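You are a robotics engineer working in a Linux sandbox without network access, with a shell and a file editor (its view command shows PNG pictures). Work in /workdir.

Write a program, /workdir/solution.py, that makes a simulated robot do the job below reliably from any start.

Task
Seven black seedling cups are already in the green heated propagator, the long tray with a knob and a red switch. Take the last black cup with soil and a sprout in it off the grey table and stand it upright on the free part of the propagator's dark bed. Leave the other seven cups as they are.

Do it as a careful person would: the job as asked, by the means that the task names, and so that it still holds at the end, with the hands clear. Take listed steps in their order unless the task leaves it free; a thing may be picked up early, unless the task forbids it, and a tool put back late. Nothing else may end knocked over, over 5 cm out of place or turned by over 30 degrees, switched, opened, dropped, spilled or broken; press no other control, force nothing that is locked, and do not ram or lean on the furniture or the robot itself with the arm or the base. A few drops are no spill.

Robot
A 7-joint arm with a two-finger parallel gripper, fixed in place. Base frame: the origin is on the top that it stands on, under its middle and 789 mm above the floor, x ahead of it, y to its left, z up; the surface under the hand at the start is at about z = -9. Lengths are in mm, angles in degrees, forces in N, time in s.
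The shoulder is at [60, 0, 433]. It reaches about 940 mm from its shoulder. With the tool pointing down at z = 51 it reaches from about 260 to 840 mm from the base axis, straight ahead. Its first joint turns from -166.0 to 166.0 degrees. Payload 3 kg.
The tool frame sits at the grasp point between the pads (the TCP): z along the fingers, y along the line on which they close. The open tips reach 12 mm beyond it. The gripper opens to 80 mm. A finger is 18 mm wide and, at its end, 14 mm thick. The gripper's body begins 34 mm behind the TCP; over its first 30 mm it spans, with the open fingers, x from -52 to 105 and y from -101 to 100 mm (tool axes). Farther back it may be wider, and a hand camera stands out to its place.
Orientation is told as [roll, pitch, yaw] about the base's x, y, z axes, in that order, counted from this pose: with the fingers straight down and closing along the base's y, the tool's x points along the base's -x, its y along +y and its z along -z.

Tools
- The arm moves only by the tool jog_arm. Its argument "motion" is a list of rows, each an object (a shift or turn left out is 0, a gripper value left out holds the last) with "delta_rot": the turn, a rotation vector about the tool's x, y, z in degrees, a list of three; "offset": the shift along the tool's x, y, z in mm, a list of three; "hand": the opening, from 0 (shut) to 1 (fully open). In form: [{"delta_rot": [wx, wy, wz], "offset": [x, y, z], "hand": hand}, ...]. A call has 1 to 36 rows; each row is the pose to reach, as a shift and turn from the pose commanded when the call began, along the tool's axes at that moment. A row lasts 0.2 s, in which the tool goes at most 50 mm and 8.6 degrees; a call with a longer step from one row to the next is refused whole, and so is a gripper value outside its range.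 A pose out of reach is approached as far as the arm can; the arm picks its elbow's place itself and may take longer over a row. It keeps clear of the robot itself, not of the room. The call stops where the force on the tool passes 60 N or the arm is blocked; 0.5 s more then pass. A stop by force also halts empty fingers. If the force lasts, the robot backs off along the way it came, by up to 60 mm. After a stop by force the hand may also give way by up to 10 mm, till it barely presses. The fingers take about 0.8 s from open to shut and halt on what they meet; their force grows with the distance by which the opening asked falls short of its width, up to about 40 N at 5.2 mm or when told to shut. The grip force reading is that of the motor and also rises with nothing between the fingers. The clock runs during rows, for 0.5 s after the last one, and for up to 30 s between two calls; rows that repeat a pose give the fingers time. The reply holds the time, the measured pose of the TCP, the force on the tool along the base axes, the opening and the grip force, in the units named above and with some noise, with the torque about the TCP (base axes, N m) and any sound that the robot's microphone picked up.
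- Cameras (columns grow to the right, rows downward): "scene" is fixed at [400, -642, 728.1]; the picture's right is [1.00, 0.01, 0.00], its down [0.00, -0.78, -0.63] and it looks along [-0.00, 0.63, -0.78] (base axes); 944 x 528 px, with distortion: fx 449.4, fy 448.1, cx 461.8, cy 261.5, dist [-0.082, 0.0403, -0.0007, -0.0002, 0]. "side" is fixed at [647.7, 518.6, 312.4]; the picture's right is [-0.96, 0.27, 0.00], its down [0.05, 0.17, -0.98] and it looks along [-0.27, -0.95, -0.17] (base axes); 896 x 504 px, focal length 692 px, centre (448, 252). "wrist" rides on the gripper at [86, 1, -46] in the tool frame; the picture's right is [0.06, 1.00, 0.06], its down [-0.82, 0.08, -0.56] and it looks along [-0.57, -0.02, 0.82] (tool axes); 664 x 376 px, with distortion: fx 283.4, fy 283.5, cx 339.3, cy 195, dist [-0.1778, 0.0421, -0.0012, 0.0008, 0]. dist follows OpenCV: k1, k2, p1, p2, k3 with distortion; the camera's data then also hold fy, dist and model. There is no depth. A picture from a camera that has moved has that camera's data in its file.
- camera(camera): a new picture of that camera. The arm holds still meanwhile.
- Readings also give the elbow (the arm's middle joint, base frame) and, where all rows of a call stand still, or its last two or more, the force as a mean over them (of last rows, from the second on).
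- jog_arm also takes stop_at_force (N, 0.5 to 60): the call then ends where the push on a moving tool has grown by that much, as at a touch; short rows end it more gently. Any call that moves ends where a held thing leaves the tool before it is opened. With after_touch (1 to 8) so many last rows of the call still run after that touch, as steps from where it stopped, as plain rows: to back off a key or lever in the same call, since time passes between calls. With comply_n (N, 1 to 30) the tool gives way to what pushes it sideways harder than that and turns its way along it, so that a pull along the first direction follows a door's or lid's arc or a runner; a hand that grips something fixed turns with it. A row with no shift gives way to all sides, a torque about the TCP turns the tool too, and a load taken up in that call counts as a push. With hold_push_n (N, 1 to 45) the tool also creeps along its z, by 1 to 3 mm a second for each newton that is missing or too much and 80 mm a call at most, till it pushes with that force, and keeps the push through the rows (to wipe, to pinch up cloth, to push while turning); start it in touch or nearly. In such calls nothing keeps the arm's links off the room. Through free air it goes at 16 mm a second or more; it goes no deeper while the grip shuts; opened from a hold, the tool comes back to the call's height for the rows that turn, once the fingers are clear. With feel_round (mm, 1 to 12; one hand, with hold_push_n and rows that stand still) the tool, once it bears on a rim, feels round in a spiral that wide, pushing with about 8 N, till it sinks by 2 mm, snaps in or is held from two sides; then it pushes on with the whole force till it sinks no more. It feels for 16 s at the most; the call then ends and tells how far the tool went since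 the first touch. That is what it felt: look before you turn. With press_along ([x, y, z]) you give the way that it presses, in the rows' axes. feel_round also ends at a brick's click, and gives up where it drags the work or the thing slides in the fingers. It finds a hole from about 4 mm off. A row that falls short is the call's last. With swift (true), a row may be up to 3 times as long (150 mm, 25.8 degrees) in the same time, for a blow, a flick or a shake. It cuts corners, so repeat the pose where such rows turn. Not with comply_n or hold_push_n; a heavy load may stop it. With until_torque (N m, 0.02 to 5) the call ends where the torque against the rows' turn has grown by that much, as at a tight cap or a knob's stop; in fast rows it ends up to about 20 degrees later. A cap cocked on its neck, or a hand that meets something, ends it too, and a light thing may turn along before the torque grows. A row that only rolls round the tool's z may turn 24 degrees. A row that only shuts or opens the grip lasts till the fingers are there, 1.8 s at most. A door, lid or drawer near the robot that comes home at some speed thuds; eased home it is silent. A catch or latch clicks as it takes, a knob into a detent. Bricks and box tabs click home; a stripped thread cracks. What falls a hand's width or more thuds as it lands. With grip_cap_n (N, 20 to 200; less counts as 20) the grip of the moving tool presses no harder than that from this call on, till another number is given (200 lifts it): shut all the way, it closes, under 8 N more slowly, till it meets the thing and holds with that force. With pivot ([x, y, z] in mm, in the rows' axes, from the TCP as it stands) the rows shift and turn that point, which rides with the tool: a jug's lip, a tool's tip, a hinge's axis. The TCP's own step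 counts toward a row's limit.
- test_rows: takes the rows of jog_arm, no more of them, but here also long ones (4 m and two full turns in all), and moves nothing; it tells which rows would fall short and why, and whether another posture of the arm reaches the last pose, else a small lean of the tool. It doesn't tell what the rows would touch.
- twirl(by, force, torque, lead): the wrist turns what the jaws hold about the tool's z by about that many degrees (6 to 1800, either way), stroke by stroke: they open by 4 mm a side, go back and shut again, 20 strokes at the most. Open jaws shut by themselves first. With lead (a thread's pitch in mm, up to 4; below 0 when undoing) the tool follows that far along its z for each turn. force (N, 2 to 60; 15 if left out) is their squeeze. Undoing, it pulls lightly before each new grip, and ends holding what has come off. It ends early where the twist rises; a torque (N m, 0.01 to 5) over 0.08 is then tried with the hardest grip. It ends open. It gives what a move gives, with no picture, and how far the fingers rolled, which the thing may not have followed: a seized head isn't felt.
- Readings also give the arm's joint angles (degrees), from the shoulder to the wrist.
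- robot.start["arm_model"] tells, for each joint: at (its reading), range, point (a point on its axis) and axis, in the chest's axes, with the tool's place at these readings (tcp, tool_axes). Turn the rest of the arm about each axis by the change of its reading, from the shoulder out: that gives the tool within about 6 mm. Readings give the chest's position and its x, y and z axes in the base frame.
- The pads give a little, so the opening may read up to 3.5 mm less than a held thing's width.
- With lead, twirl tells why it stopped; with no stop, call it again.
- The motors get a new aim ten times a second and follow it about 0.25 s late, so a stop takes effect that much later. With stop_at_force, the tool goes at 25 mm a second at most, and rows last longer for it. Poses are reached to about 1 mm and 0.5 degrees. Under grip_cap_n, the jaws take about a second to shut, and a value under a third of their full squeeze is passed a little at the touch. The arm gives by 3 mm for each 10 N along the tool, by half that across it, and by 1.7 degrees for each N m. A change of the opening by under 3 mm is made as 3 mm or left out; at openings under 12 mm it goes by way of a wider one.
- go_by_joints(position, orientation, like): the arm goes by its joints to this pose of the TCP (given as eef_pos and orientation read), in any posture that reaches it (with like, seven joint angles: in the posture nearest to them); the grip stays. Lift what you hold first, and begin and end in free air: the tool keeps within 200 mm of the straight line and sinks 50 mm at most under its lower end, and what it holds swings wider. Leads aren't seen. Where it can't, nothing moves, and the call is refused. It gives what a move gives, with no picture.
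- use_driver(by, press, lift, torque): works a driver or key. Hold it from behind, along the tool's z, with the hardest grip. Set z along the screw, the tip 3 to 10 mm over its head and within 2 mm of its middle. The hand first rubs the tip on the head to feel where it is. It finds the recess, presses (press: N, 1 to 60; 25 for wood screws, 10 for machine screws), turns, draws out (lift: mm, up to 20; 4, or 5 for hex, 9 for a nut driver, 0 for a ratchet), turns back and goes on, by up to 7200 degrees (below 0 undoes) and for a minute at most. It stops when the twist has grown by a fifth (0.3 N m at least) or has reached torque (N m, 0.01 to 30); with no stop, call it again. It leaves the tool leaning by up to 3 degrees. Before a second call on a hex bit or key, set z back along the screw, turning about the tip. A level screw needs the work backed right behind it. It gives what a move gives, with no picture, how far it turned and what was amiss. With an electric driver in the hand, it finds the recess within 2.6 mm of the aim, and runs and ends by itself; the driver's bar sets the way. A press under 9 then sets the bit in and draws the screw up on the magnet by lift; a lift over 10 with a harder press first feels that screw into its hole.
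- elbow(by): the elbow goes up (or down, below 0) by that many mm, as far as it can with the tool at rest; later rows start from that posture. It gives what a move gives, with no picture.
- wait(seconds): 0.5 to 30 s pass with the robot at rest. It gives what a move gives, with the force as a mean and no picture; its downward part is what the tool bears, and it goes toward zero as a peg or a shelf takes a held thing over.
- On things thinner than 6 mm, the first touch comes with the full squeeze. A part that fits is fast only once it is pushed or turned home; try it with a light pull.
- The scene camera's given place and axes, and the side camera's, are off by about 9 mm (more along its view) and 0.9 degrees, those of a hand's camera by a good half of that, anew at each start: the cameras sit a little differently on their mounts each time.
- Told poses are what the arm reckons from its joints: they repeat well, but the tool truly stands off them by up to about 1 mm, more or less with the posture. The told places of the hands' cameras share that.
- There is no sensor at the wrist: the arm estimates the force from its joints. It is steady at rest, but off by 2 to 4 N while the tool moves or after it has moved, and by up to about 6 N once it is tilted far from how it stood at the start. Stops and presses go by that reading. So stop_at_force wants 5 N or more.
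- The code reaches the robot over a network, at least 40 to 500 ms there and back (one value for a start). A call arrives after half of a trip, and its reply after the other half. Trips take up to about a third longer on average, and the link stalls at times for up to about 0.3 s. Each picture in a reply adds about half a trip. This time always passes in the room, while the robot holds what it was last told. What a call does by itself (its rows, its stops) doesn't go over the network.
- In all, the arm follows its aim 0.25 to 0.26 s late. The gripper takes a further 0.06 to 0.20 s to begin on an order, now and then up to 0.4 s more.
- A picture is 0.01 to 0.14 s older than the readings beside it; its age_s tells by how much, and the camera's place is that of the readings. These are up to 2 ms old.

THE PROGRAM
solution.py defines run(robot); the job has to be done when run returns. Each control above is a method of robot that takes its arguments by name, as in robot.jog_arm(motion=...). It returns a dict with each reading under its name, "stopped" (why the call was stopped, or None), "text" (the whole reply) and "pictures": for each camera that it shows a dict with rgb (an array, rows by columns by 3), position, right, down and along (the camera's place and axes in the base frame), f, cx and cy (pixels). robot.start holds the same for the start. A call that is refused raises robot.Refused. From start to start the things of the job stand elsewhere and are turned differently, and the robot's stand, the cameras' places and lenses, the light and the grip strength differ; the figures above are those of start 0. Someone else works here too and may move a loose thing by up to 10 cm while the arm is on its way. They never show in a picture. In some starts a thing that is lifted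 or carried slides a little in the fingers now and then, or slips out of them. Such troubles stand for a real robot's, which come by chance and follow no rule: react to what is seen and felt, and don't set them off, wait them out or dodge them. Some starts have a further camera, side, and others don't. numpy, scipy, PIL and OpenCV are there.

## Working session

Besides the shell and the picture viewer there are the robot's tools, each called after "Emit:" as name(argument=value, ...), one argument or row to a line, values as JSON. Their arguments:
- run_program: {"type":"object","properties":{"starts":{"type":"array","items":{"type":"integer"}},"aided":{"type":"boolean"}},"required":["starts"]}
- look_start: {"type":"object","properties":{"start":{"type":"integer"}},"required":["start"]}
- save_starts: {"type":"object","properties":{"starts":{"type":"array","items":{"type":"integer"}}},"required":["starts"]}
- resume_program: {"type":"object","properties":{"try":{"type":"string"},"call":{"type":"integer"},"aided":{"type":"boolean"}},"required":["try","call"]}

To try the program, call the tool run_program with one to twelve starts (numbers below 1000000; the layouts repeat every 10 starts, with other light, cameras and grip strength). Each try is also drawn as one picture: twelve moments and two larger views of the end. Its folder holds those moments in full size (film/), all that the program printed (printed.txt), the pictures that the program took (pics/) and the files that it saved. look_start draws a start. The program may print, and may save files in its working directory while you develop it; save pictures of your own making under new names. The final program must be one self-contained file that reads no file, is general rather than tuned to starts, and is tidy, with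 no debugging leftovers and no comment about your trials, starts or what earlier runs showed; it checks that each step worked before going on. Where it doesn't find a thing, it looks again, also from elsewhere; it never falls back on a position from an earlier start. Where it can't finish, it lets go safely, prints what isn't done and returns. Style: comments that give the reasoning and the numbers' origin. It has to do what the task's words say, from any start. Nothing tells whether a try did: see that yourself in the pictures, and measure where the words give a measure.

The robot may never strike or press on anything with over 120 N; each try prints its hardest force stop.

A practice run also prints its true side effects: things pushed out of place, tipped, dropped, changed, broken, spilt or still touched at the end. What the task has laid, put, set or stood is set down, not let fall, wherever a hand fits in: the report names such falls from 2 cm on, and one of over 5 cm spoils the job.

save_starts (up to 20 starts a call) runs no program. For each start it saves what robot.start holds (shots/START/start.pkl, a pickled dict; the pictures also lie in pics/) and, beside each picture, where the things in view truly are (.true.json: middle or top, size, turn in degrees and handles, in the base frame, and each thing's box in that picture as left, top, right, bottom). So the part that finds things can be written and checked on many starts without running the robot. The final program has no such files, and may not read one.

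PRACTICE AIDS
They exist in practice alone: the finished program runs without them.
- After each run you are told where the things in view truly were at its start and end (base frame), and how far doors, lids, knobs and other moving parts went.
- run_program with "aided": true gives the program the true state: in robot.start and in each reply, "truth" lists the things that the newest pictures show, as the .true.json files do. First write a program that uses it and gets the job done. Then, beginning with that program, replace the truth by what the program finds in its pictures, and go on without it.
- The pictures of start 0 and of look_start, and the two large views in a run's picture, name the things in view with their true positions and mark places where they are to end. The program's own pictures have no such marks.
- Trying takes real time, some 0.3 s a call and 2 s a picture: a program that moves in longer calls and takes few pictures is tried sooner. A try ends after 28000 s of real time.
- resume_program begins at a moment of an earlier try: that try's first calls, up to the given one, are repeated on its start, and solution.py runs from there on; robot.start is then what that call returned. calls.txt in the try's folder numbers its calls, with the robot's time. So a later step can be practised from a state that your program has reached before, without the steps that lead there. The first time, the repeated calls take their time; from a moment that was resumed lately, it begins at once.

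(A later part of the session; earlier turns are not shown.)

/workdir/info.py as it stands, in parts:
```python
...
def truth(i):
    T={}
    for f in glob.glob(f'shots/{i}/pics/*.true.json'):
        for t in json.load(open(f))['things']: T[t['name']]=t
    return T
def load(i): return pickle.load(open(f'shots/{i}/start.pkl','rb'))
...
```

View /workdir/runs/003_start5/film.png

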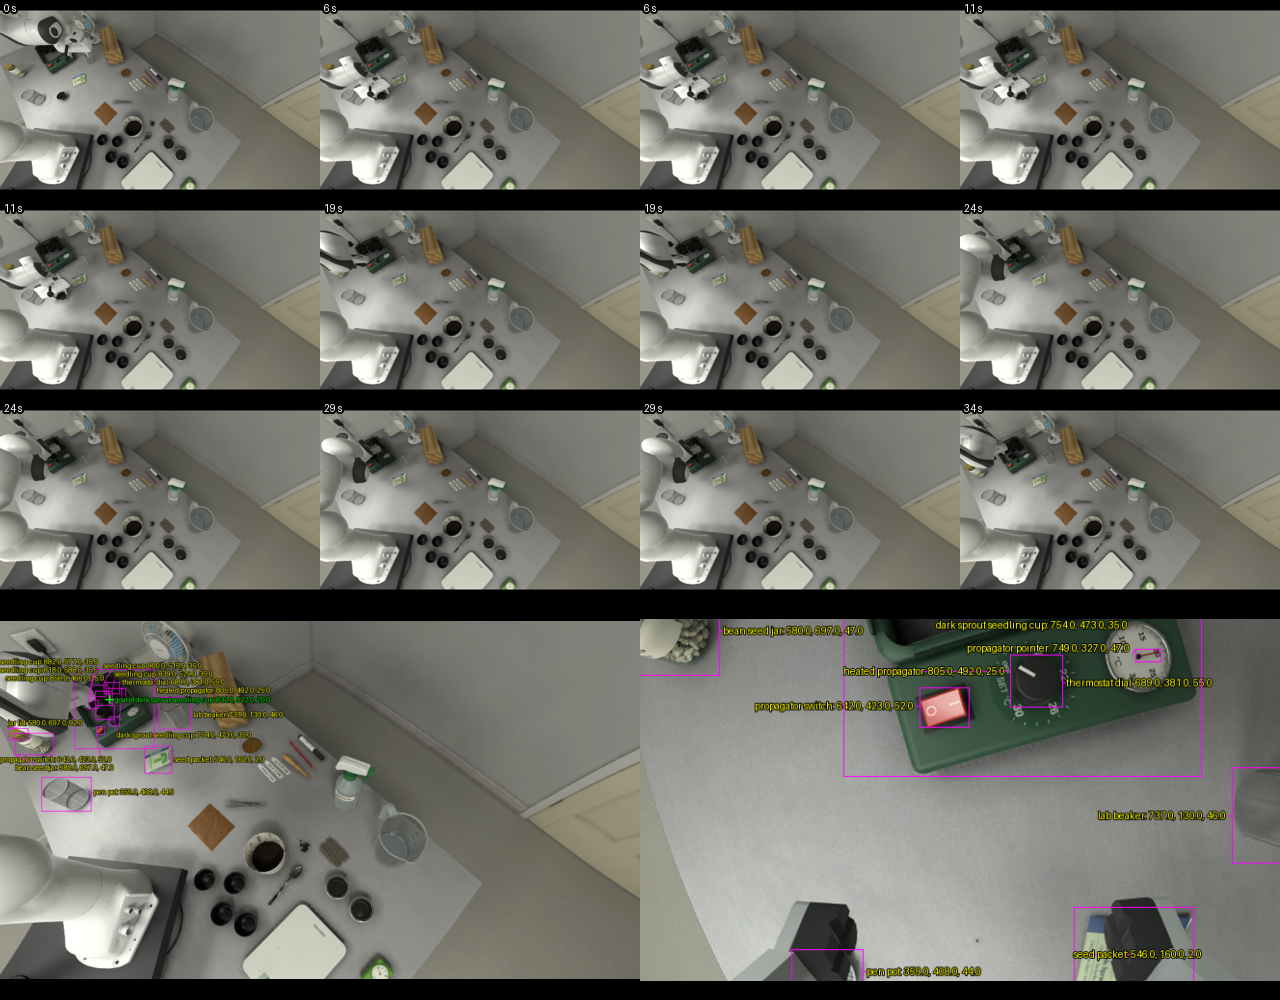

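```bash
cd /workdir; grep "GO \[753. 472.  40" runs/003_start5/printed.txt; cat runs/003_start5/calls.txt | sed -n 30,45p | cut -c1-200; cat > mont.py <<'E'
import cv2,sys,numpy as np
def mont(files,out,cols=2,w=664):
    ims=[]
    for f in files:
        i=cv2.imread(f) if isinstance(f,str) else f
        ims.append(cv2.resize(i,(w,int(w*i.shape[0]/i.shape[1])),interpolation=cv2.INTER_AREA if w<i.shape[1] else cv2.INTER_CUBIC))
    h=max(i.shape[0] for i in ims)
    ims=[cv2.copyMakeBorder(i,0,h-i.shape[0],0,0,0) for i in ims]
    while len(ims)%cols: ims.append(ims[0]*0)
    cv2.imwrite(out,np.vstack([np.hstack(ims[k:k+cols]) for k in range(0,len(ims),cols)]))
if __name__=='__main__': mont(sys.argv[4:],sys.argv[1],int(sys.argv[2]),int(sys.argv[3]))
E
cd runs/003_start5/pics; python3 ../../../mont.py /workdir/pics/a.png 2 800 003_wrist.png 006_wrist.png 017_wrist.png 020_wrist.png 031_wrist.png 040_wrist.png 011_side.png 041_side.png
```

```text
GO [753. 472.  40.] 180 28 time: 28.0 | eef_pos: [753.9, 472.4, 43.7] | orientation: [-0.2, 28.2, -145.8] | ft_force: [-0.4, -0.8, -0.5] | ft_torque: [0.06, -0.07, 0.01] | grip_width: 59.6 | grip_force: 3.9 | joint angles: [18.8, 91.1, 32.6, 42.0, -52.0, 27.4, -160.9] | elbow: [344.0, 143.1, 358.0] | joints allow a turn about the tool's z of: [310.0, -50.0] | chest position: [-0.1, 0.1, 432.9] | chest axes: [[1.0, 0.0, 0.0], [0.0, 1.0, 0.0], [0.0, 0.0, 1.0]] | stopped in row 14: the force on the tool changed by as much as was asked; the commanded pose now lies on the row's line, as far along as the tool got []
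30 22.3 s test_rows
31 24.3 s jog_arm
32 24.3 s camera
33 24.4 s camera
34 24.5 s test_rows
35 28.0 s jog_arm
36 28.0 s camera
37 28.1 s camera
38 29.5 s jog_arm
39 29.5 s test_rows
40 31.7 s jog_arm
41 31.7 s camera
42 31.8 s test_rows
43 33.9 s jog_arm
```

View /workdir/pics/a.png

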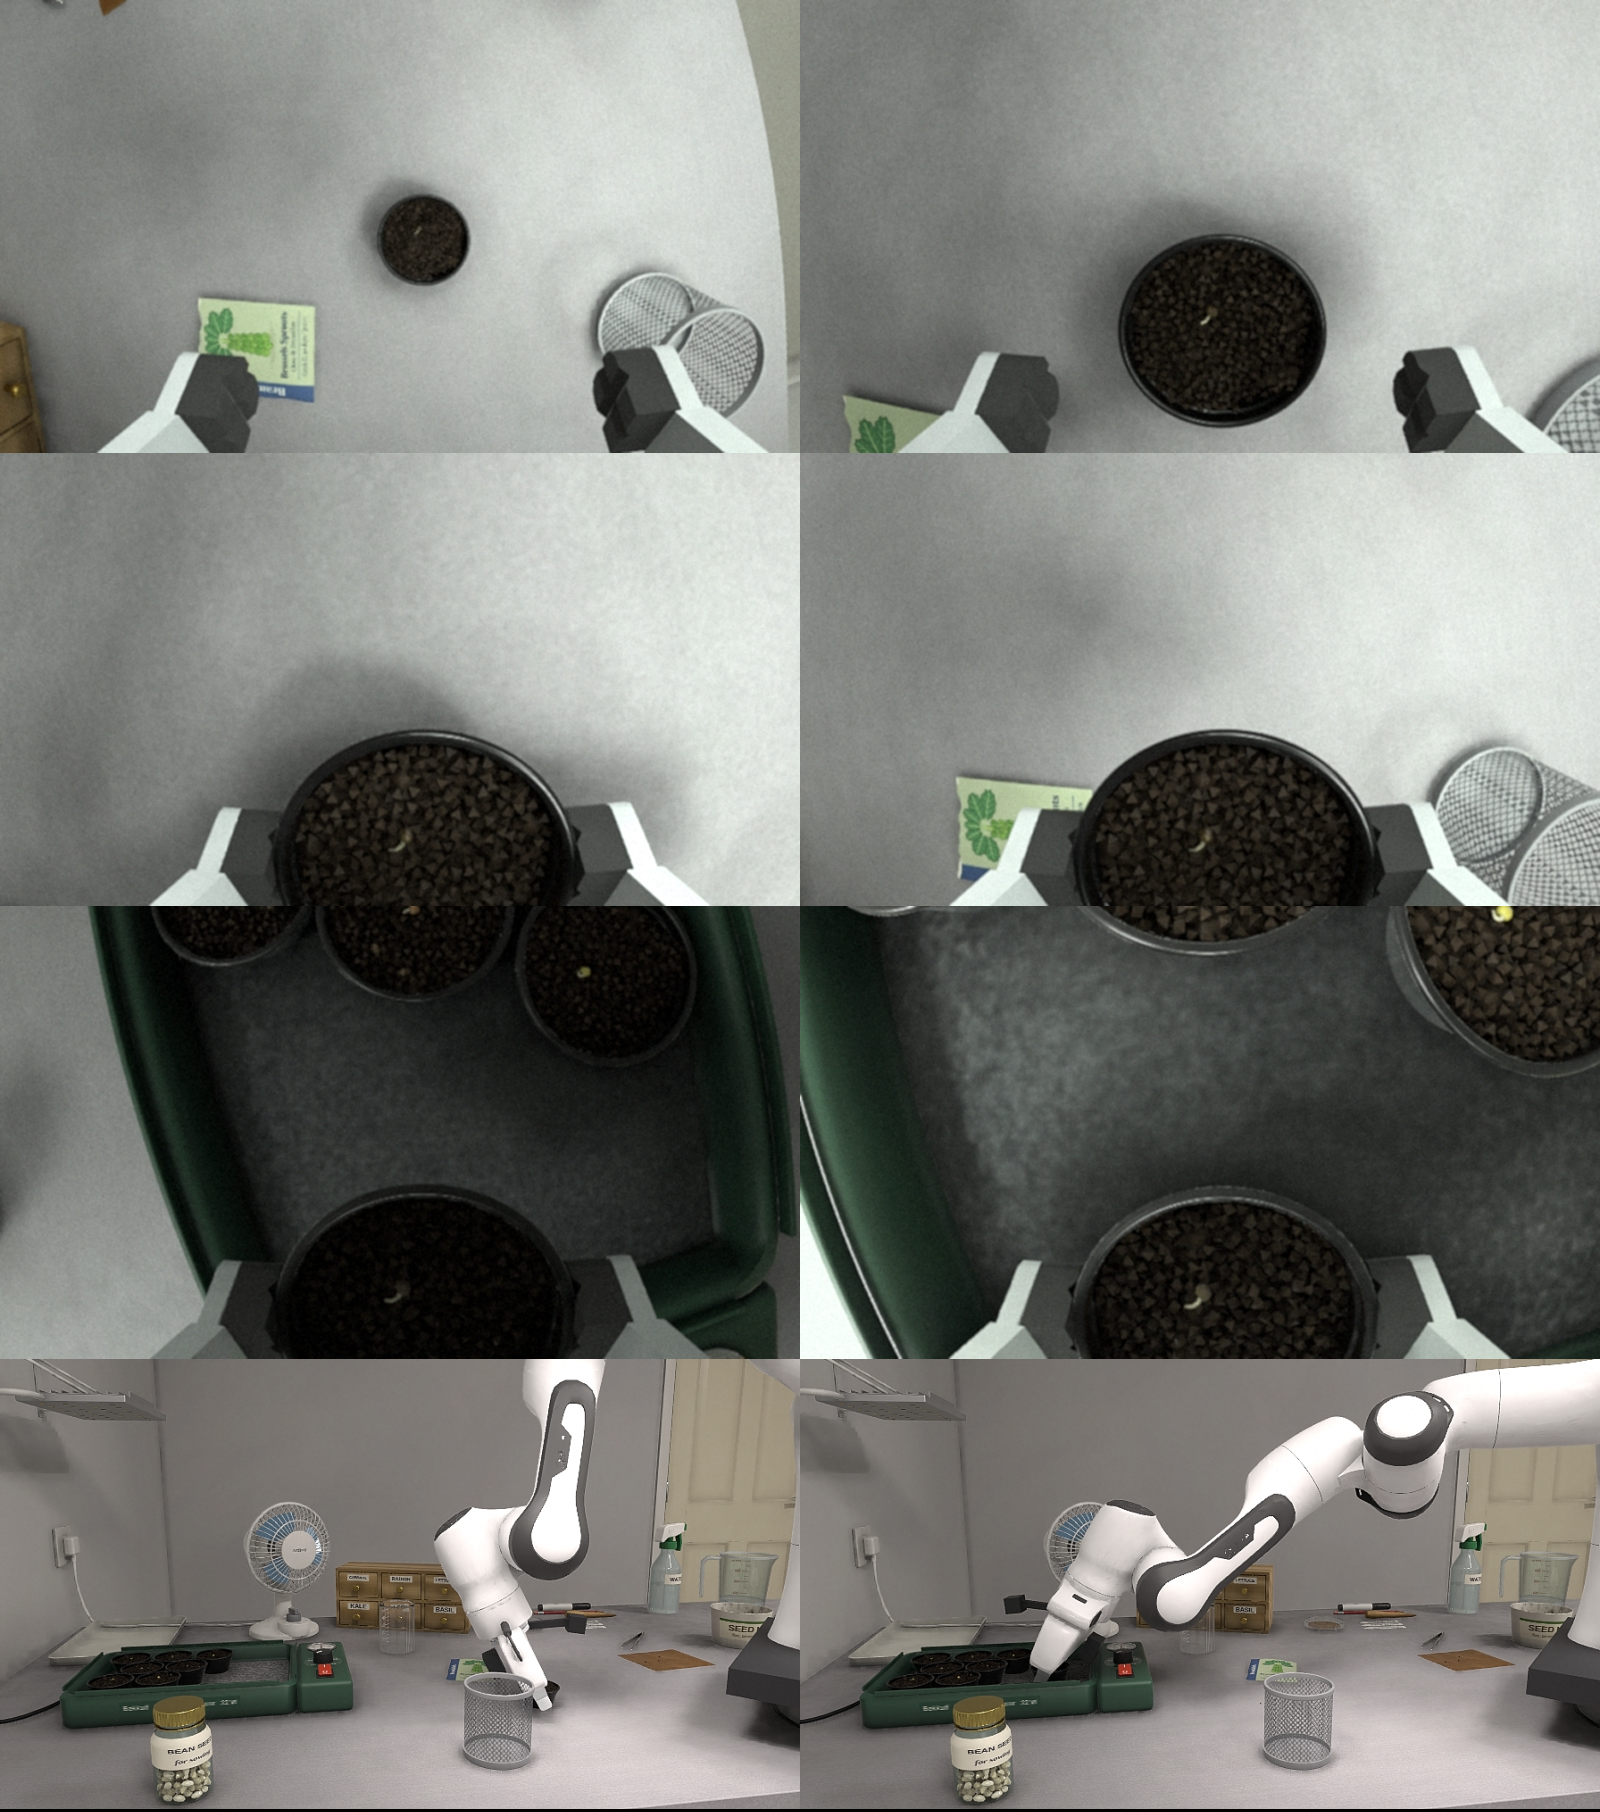

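```bash
cd /workdir; cat > geo.py <<'E'
import numpy as np,cv2,json
from scipy.spatial.transform import Rotation as Rot
def proj(c,P):
    P=np.asarray(P,float);M=np.array([c['right'],c['down'],c['along']])
    q=(P-np.array(c['position']))@M.T
    x=q[...,0]/q[...,2];y=q[...,1]/q[...,2]
    k1,k2,p1,p2,k3=c.get('dist',[0]*5)
    r=x*x+y*y;g=1+k1*r+k2*r*r+k3*r**3
    xd=x*g+2*p1*x*y+p2*(r+2*x*x);yd=y*g+p1*(r+2*y*y)+2*p2*x*y
    uv=np.stack([c['f']*xd+c['cx'],c.get('fy',c['f'])*yd+c['cy']],-1)
    uv[q[...,2]<1]=-1e4
    return uv
def loadpic(f):
    c=json.load(open(f.replace('.png','.json')));c['rgb']=cv2.imread(f)[...,::-1].copy();return c
def ortho(c,x0,x1,y0,y1,z,s=1):
    X,Y=np.meshgrid(np.arange(x0,x1,s),np.arange(y1,y0,-s))
    uv=proj(c,np.stack([X,Y,X*0+z],-1)).astype(np.float32)
    return cv2.remap(c['rgb'],uv[...,0],uv[...,1],cv2.INTER_LINEAR)
E
python3 -c "
from geo import *;from info import *;from mont import mont
out=[]
for i in [3,8,13,18]:
    s=load(i);c=s['pictures']['side'];p=np.array(s['eef_pos'])
    X,Z=np.meshgrid(np.arange(-100,140,.4),np.arange(-160,40,.4))
    P=p+np.stack([-X,X*0,-Z],-1)
    uv=proj(c,P).astype(np.float32);im=cv2.remap(c['rgb'],uv[...,0],uv[...,1],cv2.INTER_CUBIC)[...,::-1].copy()
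    for x in range(-100,140,20):
        for z in range(-160,40,20): cv2.circle(im,(int((x+100)/.4),int((z+160)/.4)),3 if x==0 and z==0 else 1,(0,0,255),-1)
    out.append(im)
for i in [4,6]:
    s=load(i);im=ortho(s['pictures']['scene'],-300,300,-250,250,100)[...,::-1].copy()
    for x in range(-300,300,50):
        for y in range(-250,250,50): cv2.circle(im,(x+300,250-y),4 if x==0 and y==0 else 2,(0,0,255),-1)
    out.append(im)
mont(out,'pics/a.png',3,600)
"
```

```text
(no output)
```

View /workdir/pics/a.png

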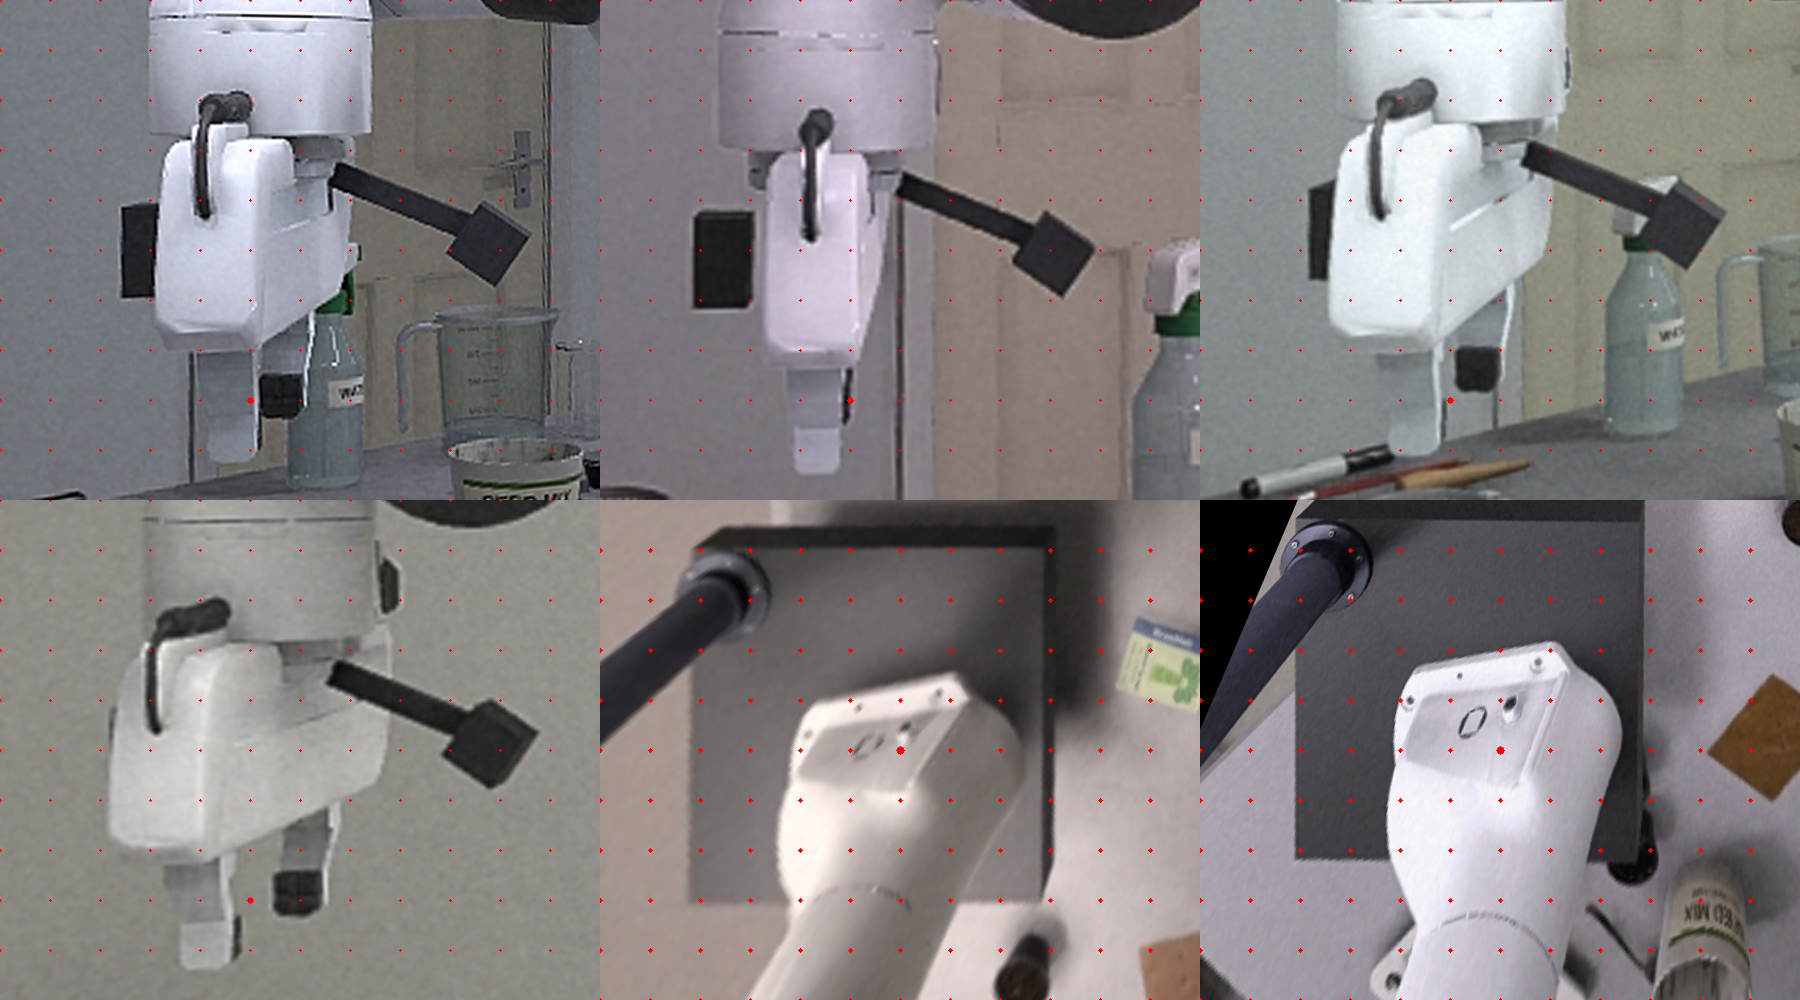

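Emit:
save_starts(
  starts=[20,21,22,23,24,25,26,27,28,29,30,31,32,33,34,35,36,37,38,39],
)

```text
shots/20: start.pkl, pics/000_scene.true.json, pics/000_wrist.true.json, pics/000_side.true.json
shots/21: start.pkl, pics/000_scene.true.json, pics/000_wrist.true.json, pics/000_side.true.json
shots/22: start.pkl, pics/000_scene.true.json, pics/000_wrist.true.json, pics/000_side.true.json
shots/23: start.pkl, pics/000_scene.true.json, pics/000_wrist.true.json, pics/000_side.true.json
shots/24: start.pkl, pics/000_scene.true.json, pics/000_wrist.true.json, pics/000_side.true.json
shots/25: start.pkl, pics/000_scene.true.json, pics/000_wrist.true.json, pics/000_side.true.json
shots/26: start.pkl, pics/000_scene.true.json, pics/000_wrist.true.json, pics/000_side.true.json
shots/27: start.pkl, pics/000_scene.true.json, pics/000_wrist.true.json, pics/000_side.true.json
shots/28: start.pkl, pics/000_scene.true.json, pics/000_wrist.true.json, pics/000_side.true.json
shots/29: start.pkl, pics/000_scene.true.json, pics/000_wrist.true.json, pics/000_side.true.json
shots/30: start.pkl, pics/000_scene.true.json, pics/000_wrist.true.json, pics/000_side.true.json
shots/31: start.pkl, pics/000_scene.true.json, pics/000_wrist.true.json, pics/000_side.true.json
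shots/32: start.pkl, pics/000_scene.true.json, pics/000_wrist.true.json, pics/000_side.true.json
shots/33: start.pkl, pics/000_scene.true.json, pics/000_wrist.true.json, pics/000_side.true.json
shots/34: start.pkl, pics/000_scene.true.json, pics/000_wrist.true.json, pics/000_side.true.json
shots/35: start.pkl, pics/000_scene.true.json, pics/000_wrist.true.json, pics/000_side.true.json
shots/36: start.pkl, pics/000_scene.true.json, pics/000_wrist.true.json, pics/000_side.true.json
shots/37: start.pkl, pics/000_scene.true.json, pics/000_wrist.true.json, pics/000_side.true.json
shots/38: start.pkl, pics/000_scene.true.json, pics/000_wrist.true.json, pics/000_side.true.json
shots/39: start.pkl, pics/000_scene.true.json, pics/000_wrist.true.json, pics/000_side.true.json
```

Emit:
save_starts(
  starts=[40,41,42,43,44,45,46,47,48,49,50,51,52,53,54,55,56,57,58,59],
)

```text
shots/40: start.pkl, pics/000_scene.true.json, pics/000_wrist.true.json, pics/000_side.true.json
shots/41: start.pkl, pics/000_scene.true.json, pics/000_wrist.true.json, pics/000_side.true.json
shots/42: start.pkl, pics/000_scene.true.json, pics/000_wrist.true.json, pics/000_side.true.json
shots/43: start.pkl, pics/000_scene.true.json, pics/000_wrist.true.json, pics/000_side.true.json
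shots/44: start.pkl, pics/000_scene.true.json, pics/000_wrist.true.json, pics/000_side.true.json
shots/45: start.pkl, pics/000_scene.true.json, pics/000_wrist.true.json, pics/000_side.true.json
shots/46: start.pkl, pics/000_scene.true.json, pics/000_wrist.true.json, pics/000_side.true.json
shots/47: start.pkl, pics/000_scene.true.json, pics/000_wrist.true.json, pics/000_side.true.json
shots/48: start.pkl, pics/000_scene.true.json, pics/000_wrist.true.json, pics/000_side.true.json
shots/49: start.pkl, pics/000_scene.true.json, pics/000_wrist.true.json, pics/000_side.true.json
shots/50: start.pkl, pics/000_scene.true.json, pics/000_wrist.true.json, pics/000_side.true.json
shots/51: start.pkl, pics/000_scene.true.json, pics/000_wrist.true.json, pics/000_side.true.json
shots/52: start.pkl, pics/000_scene.true.json, pics/000_wrist.true.json, pics/000_side.true.json
shots/53: start.pkl, pics/000_scene.true.json, pics/000_wrist.true.json, pics/000_side.true.json
shots/54: start.pkl, pics/000_scene.true.json, pics/000_wrist.true.json, pics/000_side.true.json
shots/55: start.pkl, pics/000_scene.true.json, pics/000_wrist.true.json, pics/000_side.true.json
shots/56: start.pkl, pics/000_scene.true.json, pics/000_wrist.true.json, pics/000_side.true.json
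shots/57: start.pkl, pics/000_scene.true.json, pics/000_wrist.true.json, pics/000_side.true.json
shots/58: start.pkl, pics/000_scene.true.json, pics/000_wrist.true.json, pics/000_side.true.json
shots/59: start.pkl, pics/000_scene.true.json, pics/000_wrist.true.json, pics/000_side.true.json
```

```bash
cd /workdir; python3 -c "
from geo import *;from info import *;from mont import mont
out=[];D=[]
for i in range(60):
    T=truth(i);s=load(i);b=T['propagator bed'];c=T['dark sprout seedling cup']
    for n,t in T.items():
        if any(k in n for k in ['seed jar','pen pot','beaker']): D.append((round(np.hypot(t['centre'][0]-c['centre'][0],t['centre'][1]-c['centre'][1])),i,n))
    if i%10==0 or len(s['pictures'])<3 or c['size']!=[62,62,29]: print(i,c['centre'],c['size'],b,list(s['pictures']))
    a=np.radians(b['yaw']);X,Y=np.meshgrid(np.arange(-200,280,2),np.arange(140,-140,-2))
    P=np.array(b['top'])+np.stack([X*np.cos(a)-Y*np.sin(a),X*np.sin(a)+Y*np.cos(a),X*0+27],-1)
    cam=s['pictures']['scene'];uv=proj(cam,P).astype(np.float32)
    im=cv2.remap(cam['rgb'],uv[...,0],uv[...,1],1)[...,::-1]
    out.append((255*(im/255)**.6).astype(np.uint8))
print(sorted(D)[:12])
mont(out[20:],'pics/a.png',8,220)
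"
```

```text
0 [19.0, -311.0, 5.0] [62.0, 62.0, 29.0] {'name': 'propagator bed', 'top': [605.0, -358.0, 13.0], 'size': [270.0, 170.0], 'yaw': 175.0} ['scene', 'wrist', 'side']
10 [19.0, -311.0, 5.0] [62.0, 62.0, 29.0] {'name': 'propagator bed', 'top': [605.0, -358.0, 13.0], 'size': [270.0, 170.0], 'yaw': 175.0} ['scene', 'wrist', 'side']
20 [19.0, -311.0, 5.0] [62.0, 62.0, 29.0] {'name': 'propagator bed', 'top': [605.0, -358.0, 13.0], 'size': [270.0, 170.0], 'yaw': 175.0} ['scene', 'wrist', 'side']
30 [19.0, -311.0, 5.0] [62.0, 62.0, 29.0] {'name': 'propagator bed', 'top': [605.0, -358.0, 13.0], 'size': [270.0, 170.0], 'yaw': 175.0} ['scene', 'wrist', 'side']
40 [19.0, -311.0, 5.0] [62.0, 62.0, 29.0] {'name': 'propagator bed', 'top': [605.0, -358.0, 13.0], 'size': [270.0, 170.0], 'yaw': 175.0} ['scene', 'wrist', 'side']
50 [19.0, -311.0, 5.0] [62.0, 62.0, 29.0] {'name': 'propagator bed', 'top': [605.0, -358.0, 13.0], 'size': [270.0, 170.0], 'yaw': 175.0} ['scene', 'wrist', 'side']
[(149, 16, 'bean seed jar'), (149, 26, 'bean seed jar'), (149, 36, 'bean seed jar'), (149, 46, 'bean seed jar'), (149, 56, 'bean seed jar'), (161, 17, 'pen pot'), (161, 37, 'pen pot'), (161, 47, 'pen pot'), (161, 57, 'pen pot'), (188, 15, 'pen pot'), (188, 45, 'pen pot'), (188, 55, 'pen pot')]
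```

View /workdir/pics/a.png

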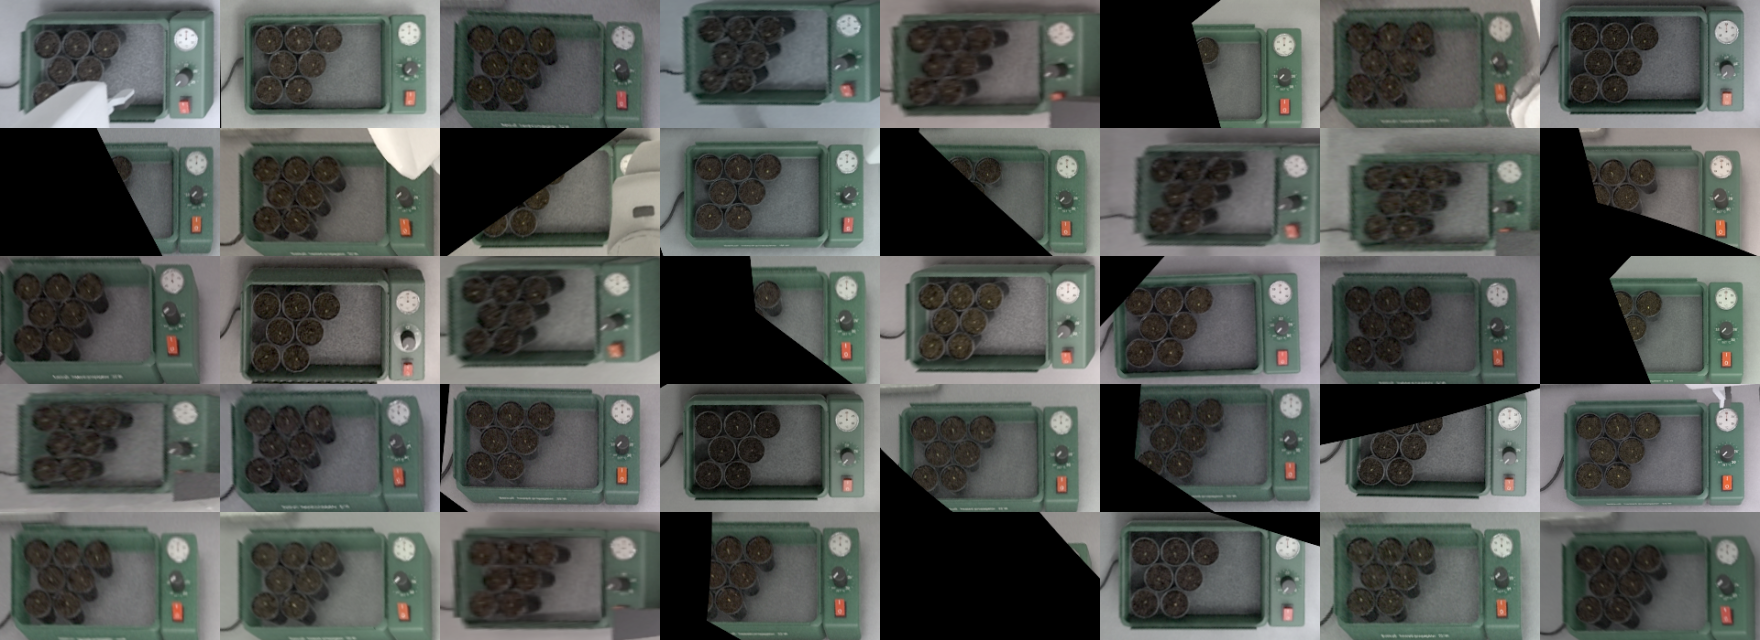

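```bash
cd /workdir; cat > solution.py <<'E'
import numpy as np, pickle
from scipy.spatial.transform import Rotation as Rot
DOWN=np.diag([-1.,1,-1])
def frame(head,tilt):
    return Rot.from_euler('z',head+180,degrees=True).as_matrix()@Rot.from_euler('y',tilt,degrees=True).as_matrix()@DOWN
class Arm:
    def __init__(s,robot):
        s.r=robot;s.last=robot.start;s.log={}
    @property
    def p(s): return np.array(s.last['eef_pos'])
    @property
    def R(s): return Rot.from_euler('xyz',s.last['orientation'],degrees=True).as_matrix()@DOWN
    def state(s):
        p=s.p;R=s.R
        az=np.degrees(np.arctan2(p[1],p[0]-60));head=np.degrees(np.arctan2(R[1,0],R[0,0]))
        rel=(head-180-az+135)%360-135
        return np.array([np.hypot(p[0]-60,p[1]),az,p[2],rel,np.degrees(np.arcsin(R[2,0]))])
    def pose(s,q):
        a=np.radians(q[1]);return np.array([60+q[0]*np.cos(a),q[0]*np.sin(a),q[2]]),frame(q[1]+180+q[3],q[4])
    def rows(s,poses):
        p,R=s.p,s.R
        return [dict(offset=(R.T@(a-p)).tolist(),delta_rot=Rot.from_matrix(R.T@b).as_rotvec(degrees=True).tolist()) for a,b in poses]
    def say(s,*a):
        l=s.last;c=[t for t in l['truth'] if t['name'].startswith('dark')]
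        print(*a,'|',l['time'],l['eef_pos'],l['ft_force'],l['grip_width'],l['grip_force'],np.round(l['joint angles']).astype(int).tolist(),l['stopped'],c and (c[0]['centre'],c[0]['tilt']),[x for x in l['text'].split('\n') if 'sound' in x or 'heard' in x])
    def go(s,p,rel,tilt,step=35,**kw):
        q0=s.state();q1=np.array([np.hypot(p[0]-60,p[1]),np.degrees(np.arctan2(p[1],p[0]-60)),p[2],rel,tilt])
        n=1
        while True:
            P=[s.pose(q0+(q1-q0)*k/n) for k in range(n+1)]
            if all(np.linalg.norm(a[0]-b[0])<=step and np.degrees(Rot.from_matrix(a[1].T@b[1]).magnitude())<7 for a,b in zip(P,P[1:])):break
            n+=1
        P=P[1:]
        for k in range(0,len(P),22):
            rows=s.rows(P[k:k+22])
            t=s.r.test_rows(motion=rows)['text']
            if 'every row' not in t:print('TEST',t)
            s.last=s.r.jog_arm(motion=rows,**kw)
            s.say('GO',np.round(p),round(rel),round(tilt))
            if s.last['stopped']:break
    def hand(s,h,n=1,**kw):
        s.last=s.r.jog_arm(motion=[dict(hand=h)]*n,**kw);s.say('HAND',h*80)
    def pic(s,name):
        r=s.r.camera(camera='wrist');c=r['pictures']['wrist'];c.update(p=s.p,R=s.R,truth=r['truth'],width=s.last['grip_width'],keys=list(r));s.log[name]=c
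        pickle.dump(s.log,open('log.pkl','wb'))
def run(robot):
    T={t['name']:t for t in robot.start['truth']}
    c=T['dark sprout seedling cup'];b=T['propagator bed']
    A=Arm(robot)
    def cup():
        c=[t for t in A.last['truth'] if t['name'].startswith('dark')][0]
        return np.array([*c['centre'][:2],c['foot_top_z'][1]])
    a=np.radians(b['yaw']);ex=np.array([np.cos(a),np.sin(a),0]);ey=np.array([-np.sin(a),np.cos(a),0])
    g=np.array(b['top'])+88*ex-22*ey+[0,0,23]
    d=(g-[60,0,0]);d[2]=0;rg=np.linalg.norm(d);d/=rg
    m=np.array(b['top'])+40*ex;dm=m-[60,0,0];dm[2]=0;rm=np.linalg.norm(dm);dm/=rm
    A.go(np.array([60,0,330])+dm*np.clip(rm-150,350,700),0,3);A.pic('tray')
    tilt=float(np.interp(rg,[720,830],[0,28]))
    top=cup()
    dc=top-[60,0,0];dc[2]=0;dc/=np.linalg.norm(dc);tc=np.array([-dc[1],dc[0],0])
    A.go(np.array([60,0,380])+dc*420,0,28);A.pic('survey')
    top=cup()
    A.go(top+[0,0,130]-tc*20,90,0);A.pic('v1')
    top=cup()
    A.go(top+[0,0,130]+tc*20,-90,0);A.pic('v2')
    top=cup()
    A.go(top+[0,0,120]+dc*40,0,28);A.pic('v0')
    top=cup()
    A.go(top+[0,0,120],0,tilt)
    A.go(top+[0,0,40],0,tilt);A.pic('pre')
    top=cup()
    A.go(top+[0,0,40],0,tilt)
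    A.go(top+[0,0,-6],0,tilt,step=10);A.pic('around')
    for w in [64,56]:
        A.hand(w/80,3,grip_cap_n=20)
    A.pic('shut')
    A.go(top+[0,0,125],0,tilt,step=20);A.pic('lift')
    rel=180 if tilt>0 else (b['yaw']+180-np.degrees(np.arctan2(d[1],d[0]))+90)%180-90
    A.go(g+[0,0,105],rel,tilt);A.pic('over')
    if tilt>0:
        A.last=robot.elbow(by=100);A.say('ELBOW')
    A.go(g+[0,0,50],rel,tilt);A.pic('over2')
    A.go(g+[0,0,8],rel,tilt,step=8)
    A.go(g+[0,0,-4],rel,tilt,step=1,stop_at_force=5)
    A.hand(74/80,3)
    A.go(g+[0,0,160],rel,tilt,step=15);A.pic('after')
E
```

```text
(no output)
```

Emit:
run_program(
  starts=[0,1,2,3,4,15,16,17,8,9,10,11],
  aided=true,
)

```text
start 0: the program ran to its end; ended at 50 s after 47 calls; force stops 0; side effects: none; picture: runs/006_start0/film.png
truly, at the start (base frame, mm): dark sprout seedling cup middle [19.0, -311.0, 5.0], turned -16.0 degrees; propagator bed top [605.0, -358.0, 13.0], turned 175.0 degrees; lettuce drawer middle [55.0, -641.0, 84.0], slid to 0.0 (shut 0.0, open 83.0); basil drawer middle [55.0, -641.0, 19.0], slid to 0.0 (shut 0.0, open 83.0); radish drawer middle [137.0, -693.0, 84.0], slid to 0.0 (shut 0.0, open 83.0); seed packet middle [145.0, -347.0, -5.0], its own corners [[203.0, -320.0, -7.0], [126.0, -284.0, -7.0], [88.0, -373.0, -4.0], [160.0, -414.0, -3.0]], 100% lying open; seed chest middle [135.0, -696.0, 59.0], turned 148.0 degrees; damp paper round middle [-91.0, -622.0, -5.0], its own corners [[-62.0, -598.0, -5.0], [-115.0, -593.0, -5.0], [-120.0, -647.0, -5.0], [-67.0, -651.0, -5.0]], 100% lying open; petri dish middle [-91.0, -622.0, -2.0], turned 175.0 degrees; leek drawer middle [137.0, -693.0, 19.0], slid to 0.0 (shut 0.0, open 83.0); lab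 beaker middle [275.0, -621.0, 38.0], turned -92.0 degrees; pen pot middle [-62.0, -732.0, 38.0], turned -167.0 degrees; cabbage drawer middle [220.0, -745.0, 84.0], slid to 0.0 (shut 0.0, open 83.0); sprouts plant label middle [-217.0, -576.0, -9.0], turned 173.0 degrees; kale drawer middle [220.0, -745.0, 19.0], slid to 0.0 (shut 0.0, open 83.0); kale plant label middle [-226.0, -602.0, -9.0], turned 174.0 degrees
truly, at the end (base frame, mm): dark sprout seedling cup middle [519.0, -328.0, 27.0], turned 76.0 degrees; propagator bed top [605.0, -358.0, 13.0], turned 175.0 degrees; thermostat dial middle [407.0, -328.0, 48.0], turned to 0.0 degrees (shut 0.0, open 270.0); heated propagator middle [566.0, -354.0, 18.0], turned 175.0 degrees; propagator switch middle [413.0, -265.0, 44.0], turned to -12.0 degrees (shut -12.0, open 12.0); seedling cup middle [576.0, -410.0, 27.0], turned 175.0 degrees; seedling cup middle [615.0, -359.0, 27.0], turned 175.0 degrees; seedling cup middle [650.0, -307.0, 27.0], turned 175.0 degrees; seedling cup middle [640.0, -416.0, 27.0], turned 175.0 degrees; seedling cup middle [680.0, -364.0, 27.0], turned 175.0 degrees; seedling cup middle [715.0, -312.0, 27.0], turned 175.0 degrees; seedling cup middle [705.0, -422.0, 27.0], turned 175.0 degrees; desk fan vanes middle [429.0, -676.0, 182.0], turned to 0.0 degrees (shut 0.0, open 180.0); desk fan speed dial middle [426.0, -667.0, 38.0], turned to 0.0 degrees (shut 0.0, open 120.0); heated propagator cord middle [877.0, -335.0, 24.0]; desk fan middle [450.0, -724.0, 134.0], turned -157.0 degrees
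truly, parts that move: lettuce drawer slides from 0 (shut) to 83 (open) mm: 0 at the start, 0 to 0 on the way, 0 at the end; basil drawer slides from 0 (shut) to 83 (open) mm: 0 at the start, 0 to 0 on the way, 0 at the end; radish drawer slides from 0 (shut) to 83 (open) mm: 0 at the start, 0 to 0 on the way, 0 at the end; leek drawer slides from 0 (shut) to 83 (open) mm: 0 at the start, 0 to 0 on the way, 0 at the end; cabbage drawer slides from 0 (shut) to 83 (open) mm: 0 at the start, 0 to 0 on the way, 0 at the end; kale drawer slides from 0 (shut) to 83 (open) mm: 0 at the start, 0 to 0 on the way, 0 at the end; propagator switch turns from -12 (shut) to 12 (open) degrees: -12 at the start, -12 to -12 on the way, -12 at the end; thermostat dial turns from 0 (shut) to 270 (open) degrees: 0 at the start, 0 to 0 on the way, 0 at the end
11.0, 5.0], 0) []
GO [  39. -314.  150.] -90 0 | 16.6 [33.9, -312.7, 149.6] [-1.1, 0.5, -0.5] 80.1 0.1 [-50, 11, -32, 166, 48, 8, 34] None ([19.0, -311.0, 5.0], 0) []
GO [  39. -314.  150.] -90 0 | 17.9 [39.4, -314.5, 150.3] [-0.5, 0.5, -0.9] 80.1 0.0 [-44, 12, -36, 165, 51, 9, 53] None ([19.0, -311.0, 5.0], 0) []
GO [  14. -351.  140.] 0 28 | 21.5 [13.6, -350.3, 140.2] [0.4, 2.0, 0.0] 80.1 0.1 [-63, 22, -32, 143, 17, 47, -13] None ([19.0, -311.0, 5.0], 0) []
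GO [  19. -311.  140.] 0 0 | 23.6 [19.3, -311.1, 140.1] [-0.3, 0.7, -0.5] 80.1 0.1 [-73, 12, -12, 166, 44, 3, -32] None ([19.0, -311.0, 5.0], 0) []
GO [  19. -311.   60.] 0 0 | 24.9 [18.2, -311.0, 59.7] [-0.6, 1.9, 0.4] 80.1 0.0 [-112, 36, 25, 156, 60, -16, -52] None ([19.0, -311.0, 5.0], 0) []
GO [  19. -311.   60.] 0 0 | 26.1 [19.5, -310.7, 59.9] [-0.5, 1.5, 0.0] 80.1 0.1 [-112, 36, 25, 156, 59, -17, -52] None ([19.0, -311.0, 5.0], 0) []
GO [  19. -311.   14.] 0 0 | 27.8 [19.0, -311.0, 14.4] [-1.0, 0.6, 0.7] 80.1 0.0 [-116, 47, 26, 151, 52, -24, -50] None ([19.0, -311.0, 5.0], 0) []
HAND 64.0 | 29.9 [19.1, -310.9, 14.4] [-1.1, 0.6, 0.7] 64.9 0.1 [-116, 47, 26, 151, 52, -24, -50] None ([19.0, -311.0, 5.0], 0) []
HAND 56.0 | 31.5 [19.1, -310.9, 14.4] [-1.2, 0.6, 0.7] 57.9 16.6 [-116, 47, 26, 151, 52, -24, -50] None ([19.0, -311.0, 5.0], 0) []
GO [  19. -311.  145.] 0 0 | 33.9 [18.9, -311.0, 145.4] [-0.3, 0.8, -1.0] 57.9 16.6 [-68, 10, -18, 167, 41, 5, -30] None ([19.0, -311.0, 136.0], 0) []
GO [ 519. -328.  141.] 31 0 | 38.6 [518.9, -329.7, 140.7] [-1.9, 0.3, -0.9] 57.9 16.6 [-31, 32, -5, 123, 6, 26, -35] None ([519.0, -330.0, 132.0], 0) []
GO [ 519. -328.   86.] 31 0 | 40.0 [519.3, -329.6, 85.6] [-0.3, 1.1, 0.6] 57.9 16.9 [-32, 40, -3, 120, 7, 20, -35] None ([520.0, -329.0, 77.0], 0) []
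GO [ 519. -328.   44.] 31 0 | 42.1 [519.3, -327.9, 44.4] [-0.2, 0.1, 0.1] 57.9 16.9 [-32, 46, -3, 117, 7, 18, -35] None ([519.0, -328.0, 35.0], 0) []
GO [ 519. -328.   32.] 31 0 | 45.2 [519.1, -328.3, 36.4] [-0.4, 0.7, 0.7] 57.9 16.6 [-32, 47, -3, 116, 7, 17, -35] stopped in row 12: the force on the tool changed by as much as was asked; the commanded pose now lies on the row's line, as far along as the tool got ([519.0, -328.0, 27.0], 0) []
HAND 74.0 | 46.9 [519.1, -328.3, 36.4] [-0.5, 0.7, 0.4] 73.9 0.1 [-32, 47, -3, 116, 7, 17, -35] None ([519.0, -328.0, 27.0], 0) []
GO [ 519. -328.  196.] 31 0 | 49.8 [518.7, -327.8, 195.7] [-1.2, 0.9, -0.7] 73.9 0.1 [-30, 24, -6, 124, 4, 32, -33] None ([519.0, -328.0, 27.0], 0) []

start 1: the program ran to its end; ended at 63 s after 51 calls; force stops 0; side effects: none; picture: runs/006_start1/film.png
truly, at the start (base frame, mm): dark sprout seedling cup middle [308.0, 202.0, 11.0], turned -124.0 degrees; propagator bed top [99.0, -625.0, 19.0], turned 86.0 degrees; jar lid middle [264.0, -234.0, 91.0], turned -109.0 degrees; propagator switch middle [188.0, -431.0, 50.0], turned to -12.0 degrees (shut -12.0, open 12.0); bean seed jar middle [264.0, -234.0, 46.0], turned -109.0 degrees; thermostat dial middle [125.0, -426.0, 54.0], turned to 0.0 degrees (shut 0.0, open 270.0); seed packet middle [101.0, -164.0, 1.0], its own corners [[129.0, -222.0, -1.0], [163.0, -145.0, -1.0], [74.0, -109.0, 2.0], [34.0, -181.0, 2.0]], 100% lying open; heated propagator middle [102.0, -585.0, 24.0], turned 86.0 degrees; seedling cup middle [99.0, -635.0, 33.0], turned 86.0 degrees; seedling cup middle [46.0, -596.0, 33.0], turned 86.0 degrees; seedling cup middle [152.0, -669.0, 33.0], turned 86.0 degrees; lab beaker middle [297.0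, 9.0, 44.0], turned 107.0 degrees
truly, at the end (base frame, mm): dark sprout seedling cup middle [126.0, -537.0, 33.0], turned 103.0 degrees; propagator bed top [99.0, -625.0, 19.0], turned 86.0 degrees; thermostat dial middle [125.0, -426.0, 54.0], turned to 0.0 degrees (shut 0.0, open 270.0); heated propagator middle [102.0, -585.0, 24.0], turned 86.0 degrees; propagator switch middle [188.0, -431.0, 50.0], turned to -12.0 degrees (shut -12.0, open 12.0); seedling cup middle [46.0, -596.0, 33.0], turned 86.0 degrees; seedling cup middle [99.0, -635.0, 33.0], turned 86.0 degrees; seedling cup middle [152.0, -669.0, 33.0], turned 86.0 degrees; seedling cup middle [42.0, -661.0, 33.0], turned 86.0 degrees; seedling cup middle [94.0, -700.0, 33.0], turned 86.0 degrees; seedling cup middle [147.0, -734.0, 33.0], turned 86.0 degrees; seedling cup middle [37.0, -726.0, 33.0], turned 86.0 degrees; jar lid middle [264.0, -234.0, 91.0], turned -109.0 degrees; desk fan vanes middle [-222.0, -455.0, 188.0], turned to 0.0 degrees (shut 0.0, open 180.0); bean seed jar middle [264.0, -234.0, 46.0], turned -109.0 degrees; desk fan speed dial middle [-213.0, -451.0, 44.0], turned to 0.0 degrees (shut 0.0, open 120.0)
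truly, parts that move: propagator switch turns from -12 (shut) to 12 (open) degrees: -12 at the start, -12 to -12 on the way, -12 at the end; thermostat dial turns from 0 (shut) to 270 (open) degrees: 0 at the start, 0 to 0 on the way, 0 at the end; desk fan vanes turns from 0 (shut) to 180 (open) degrees: 0 at the start, 0 to 0 on the way, 0 at the end; desk fan speed dial turns from 0 (shut) to 120 (open) degrees: 0 at the start, 0 to 0 on the way, 0 at the end; propagator pointer turns from -125 (shut) to 125 (open) degrees: 0 at the start, 0 to 0 on the way, 0 at the end; tweezer arm turns from 0 (shut) to 8 (open) degrees: -0 at the start, -0 to -0 on the way, -0 at the end
0, 168, -3, 6, 71] None ([308.0, 202.0, 11.0], 0) []
GO [295. 218. 156.] -90 0 | 23.9 [295.1, 217.2, 155.9] [-0.4, 0.6, 0.1] 80.0 0.1 [46, 6, -2, 169, 3, 5, 88] None ([308.0, 202.0, 11.0], 0) []
GO [339. 227. 146.] 0 28 | 27.6 [339.2, 227.1, 146.0] [-0.8, 1.4, 1.3] 80.0 0.0 [16, 20, 22, 143, -11, 47, 8] None ([308.0, 202.0, 11.0], 0) []
GO [308. 202. 146.] 0 0 | 29.9 [308.3, 202.4, 145.5] [0.2, 0.8, 0.7] 80.0 0.0 [22, 10, 10, 167, -27, 3, 19] None ([308.0, 202.0, 11.0], 0) []
GO [308. 202.  66.] 0 0 | 31.4 [307.6, 201.2, 65.8] [0.3, 0.8, 0.1] 80.0 0.0 [45, 31, -13, 160, -33, -12, 27] None ([308.0, 202.0, 11.0], 0) []
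GO [308. 202.  66.] 0 0 | 32.8 [307.8, 202.5, 66.3] [0.1, 0.2, -0.9] 80.0 0.0 [45, 31, -12, 160, -33, -12, 27] None ([308.0, 202.0, 11.0], 0) []
GO [308. 202.  20.] 0 0 | 34.6 [308.7, 201.9, 20.0] [0.3, 0.8, 1.5] 80.0 0.1 [47, 42, -13, 155, -30, -18, 26] None ([308.0, 202.0, 11.0], 0) []
HAND 64.0 | 37.0 [308.6, 201.6, 19.9] [0.4, 0.6, 1.6] 64.1 0.1 [47, 42, -14, 155, -30, -18, 26] None ([308.0, 202.0, 11.0], 0) []
HAND 56.0 | 38.7 [308.6, 201.7, 20.0] [0.5, 0.9, 2.5] 58.2 15.0 [47, 42, -14, 155, -30, -18, 26] None ([309.0, 201.0, 11.0], 0) []
GO [308. 202. 151.] 0 0 | 41.3 [307.9, 202.7, 151.2] [0.6, 1.0, 0.9] 58.2 15.6 [18, 8, 14, 168, -25, 5, 18] None ([307.0, 202.0, 142.0], 0) []
GO [ 127. -539.  147.] -11 0 | 46.9 [417.5, -297.3, 149.3] [1.8, 1.9, 0.1] 58.2 15.0 [-36, 20, -4, 143, 3, 17, 5] None ([416.0, -297.0, 140.0], 0) []
GO [ 127. -539.  147.] -11 0 | 50.2 [126.6, -539.9, 146.6] [1.5, 1.7, 0.5] 58.2 14.8 [-66, 30, -16, 127, 18, 25, -2] None ([126.0, -539.0, 138.0], 0) []
GO [ 127. -539.   92.] -11 0 | 51.8 [127.7, -538.3, 91.1] [0.1, 0.5, -0.7] 58.2 15.9 [-70, 38, -11, 124, 20, 20, -3] None ([127.0, -538.0, 82.0], 0) []
GO [ 127. -539.   50.] -11 0 | 54.2 [126.4, -538.7, 50.4] [-0.3, 1.9, 1.7] 58.2 14.9 [-72, 44, -8, 121, 21, 16, -5] None ([126.0, -538.0, 42.0], 0) []
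GO [ 127. -539.   38.] -11 0 | 57.6 [127.1, -538.1, 42.0] [0.6, 1.7, 0.3] 58.2 15.4 [-72, 45, -8, 121, 22, 16, -5] stopped in row 13: the force on the tool changed by as much as was asked; the commanded pose now lies on the row's line, as far along as the tool got ([126.0, -537.0, 33.0], 0) []
HAND 74.0 | 59.1 [127.1, -538.1, 42.0] [0.7, 1.4, 0.2] 74.2 0.0 [-72, 45, -8, 121, 22, 16, -5] None ([126.0, -537.0, 33.0], 0) []
GO [ 127. -539.  202.] -11 0 | 62.1 [126.9, -539.1, 202.0] [-0.2, 1.1, 0.8] 74.2 0.1 [-63, 22, -19, 128, 14, 31, 2] None ([126.0, -537.0, 33.0], 0) []

start 2: the program ran to its end; ended at 61 s after 50 calls; force stops 0; side effects: none; picture: runs/006_start2/film.png
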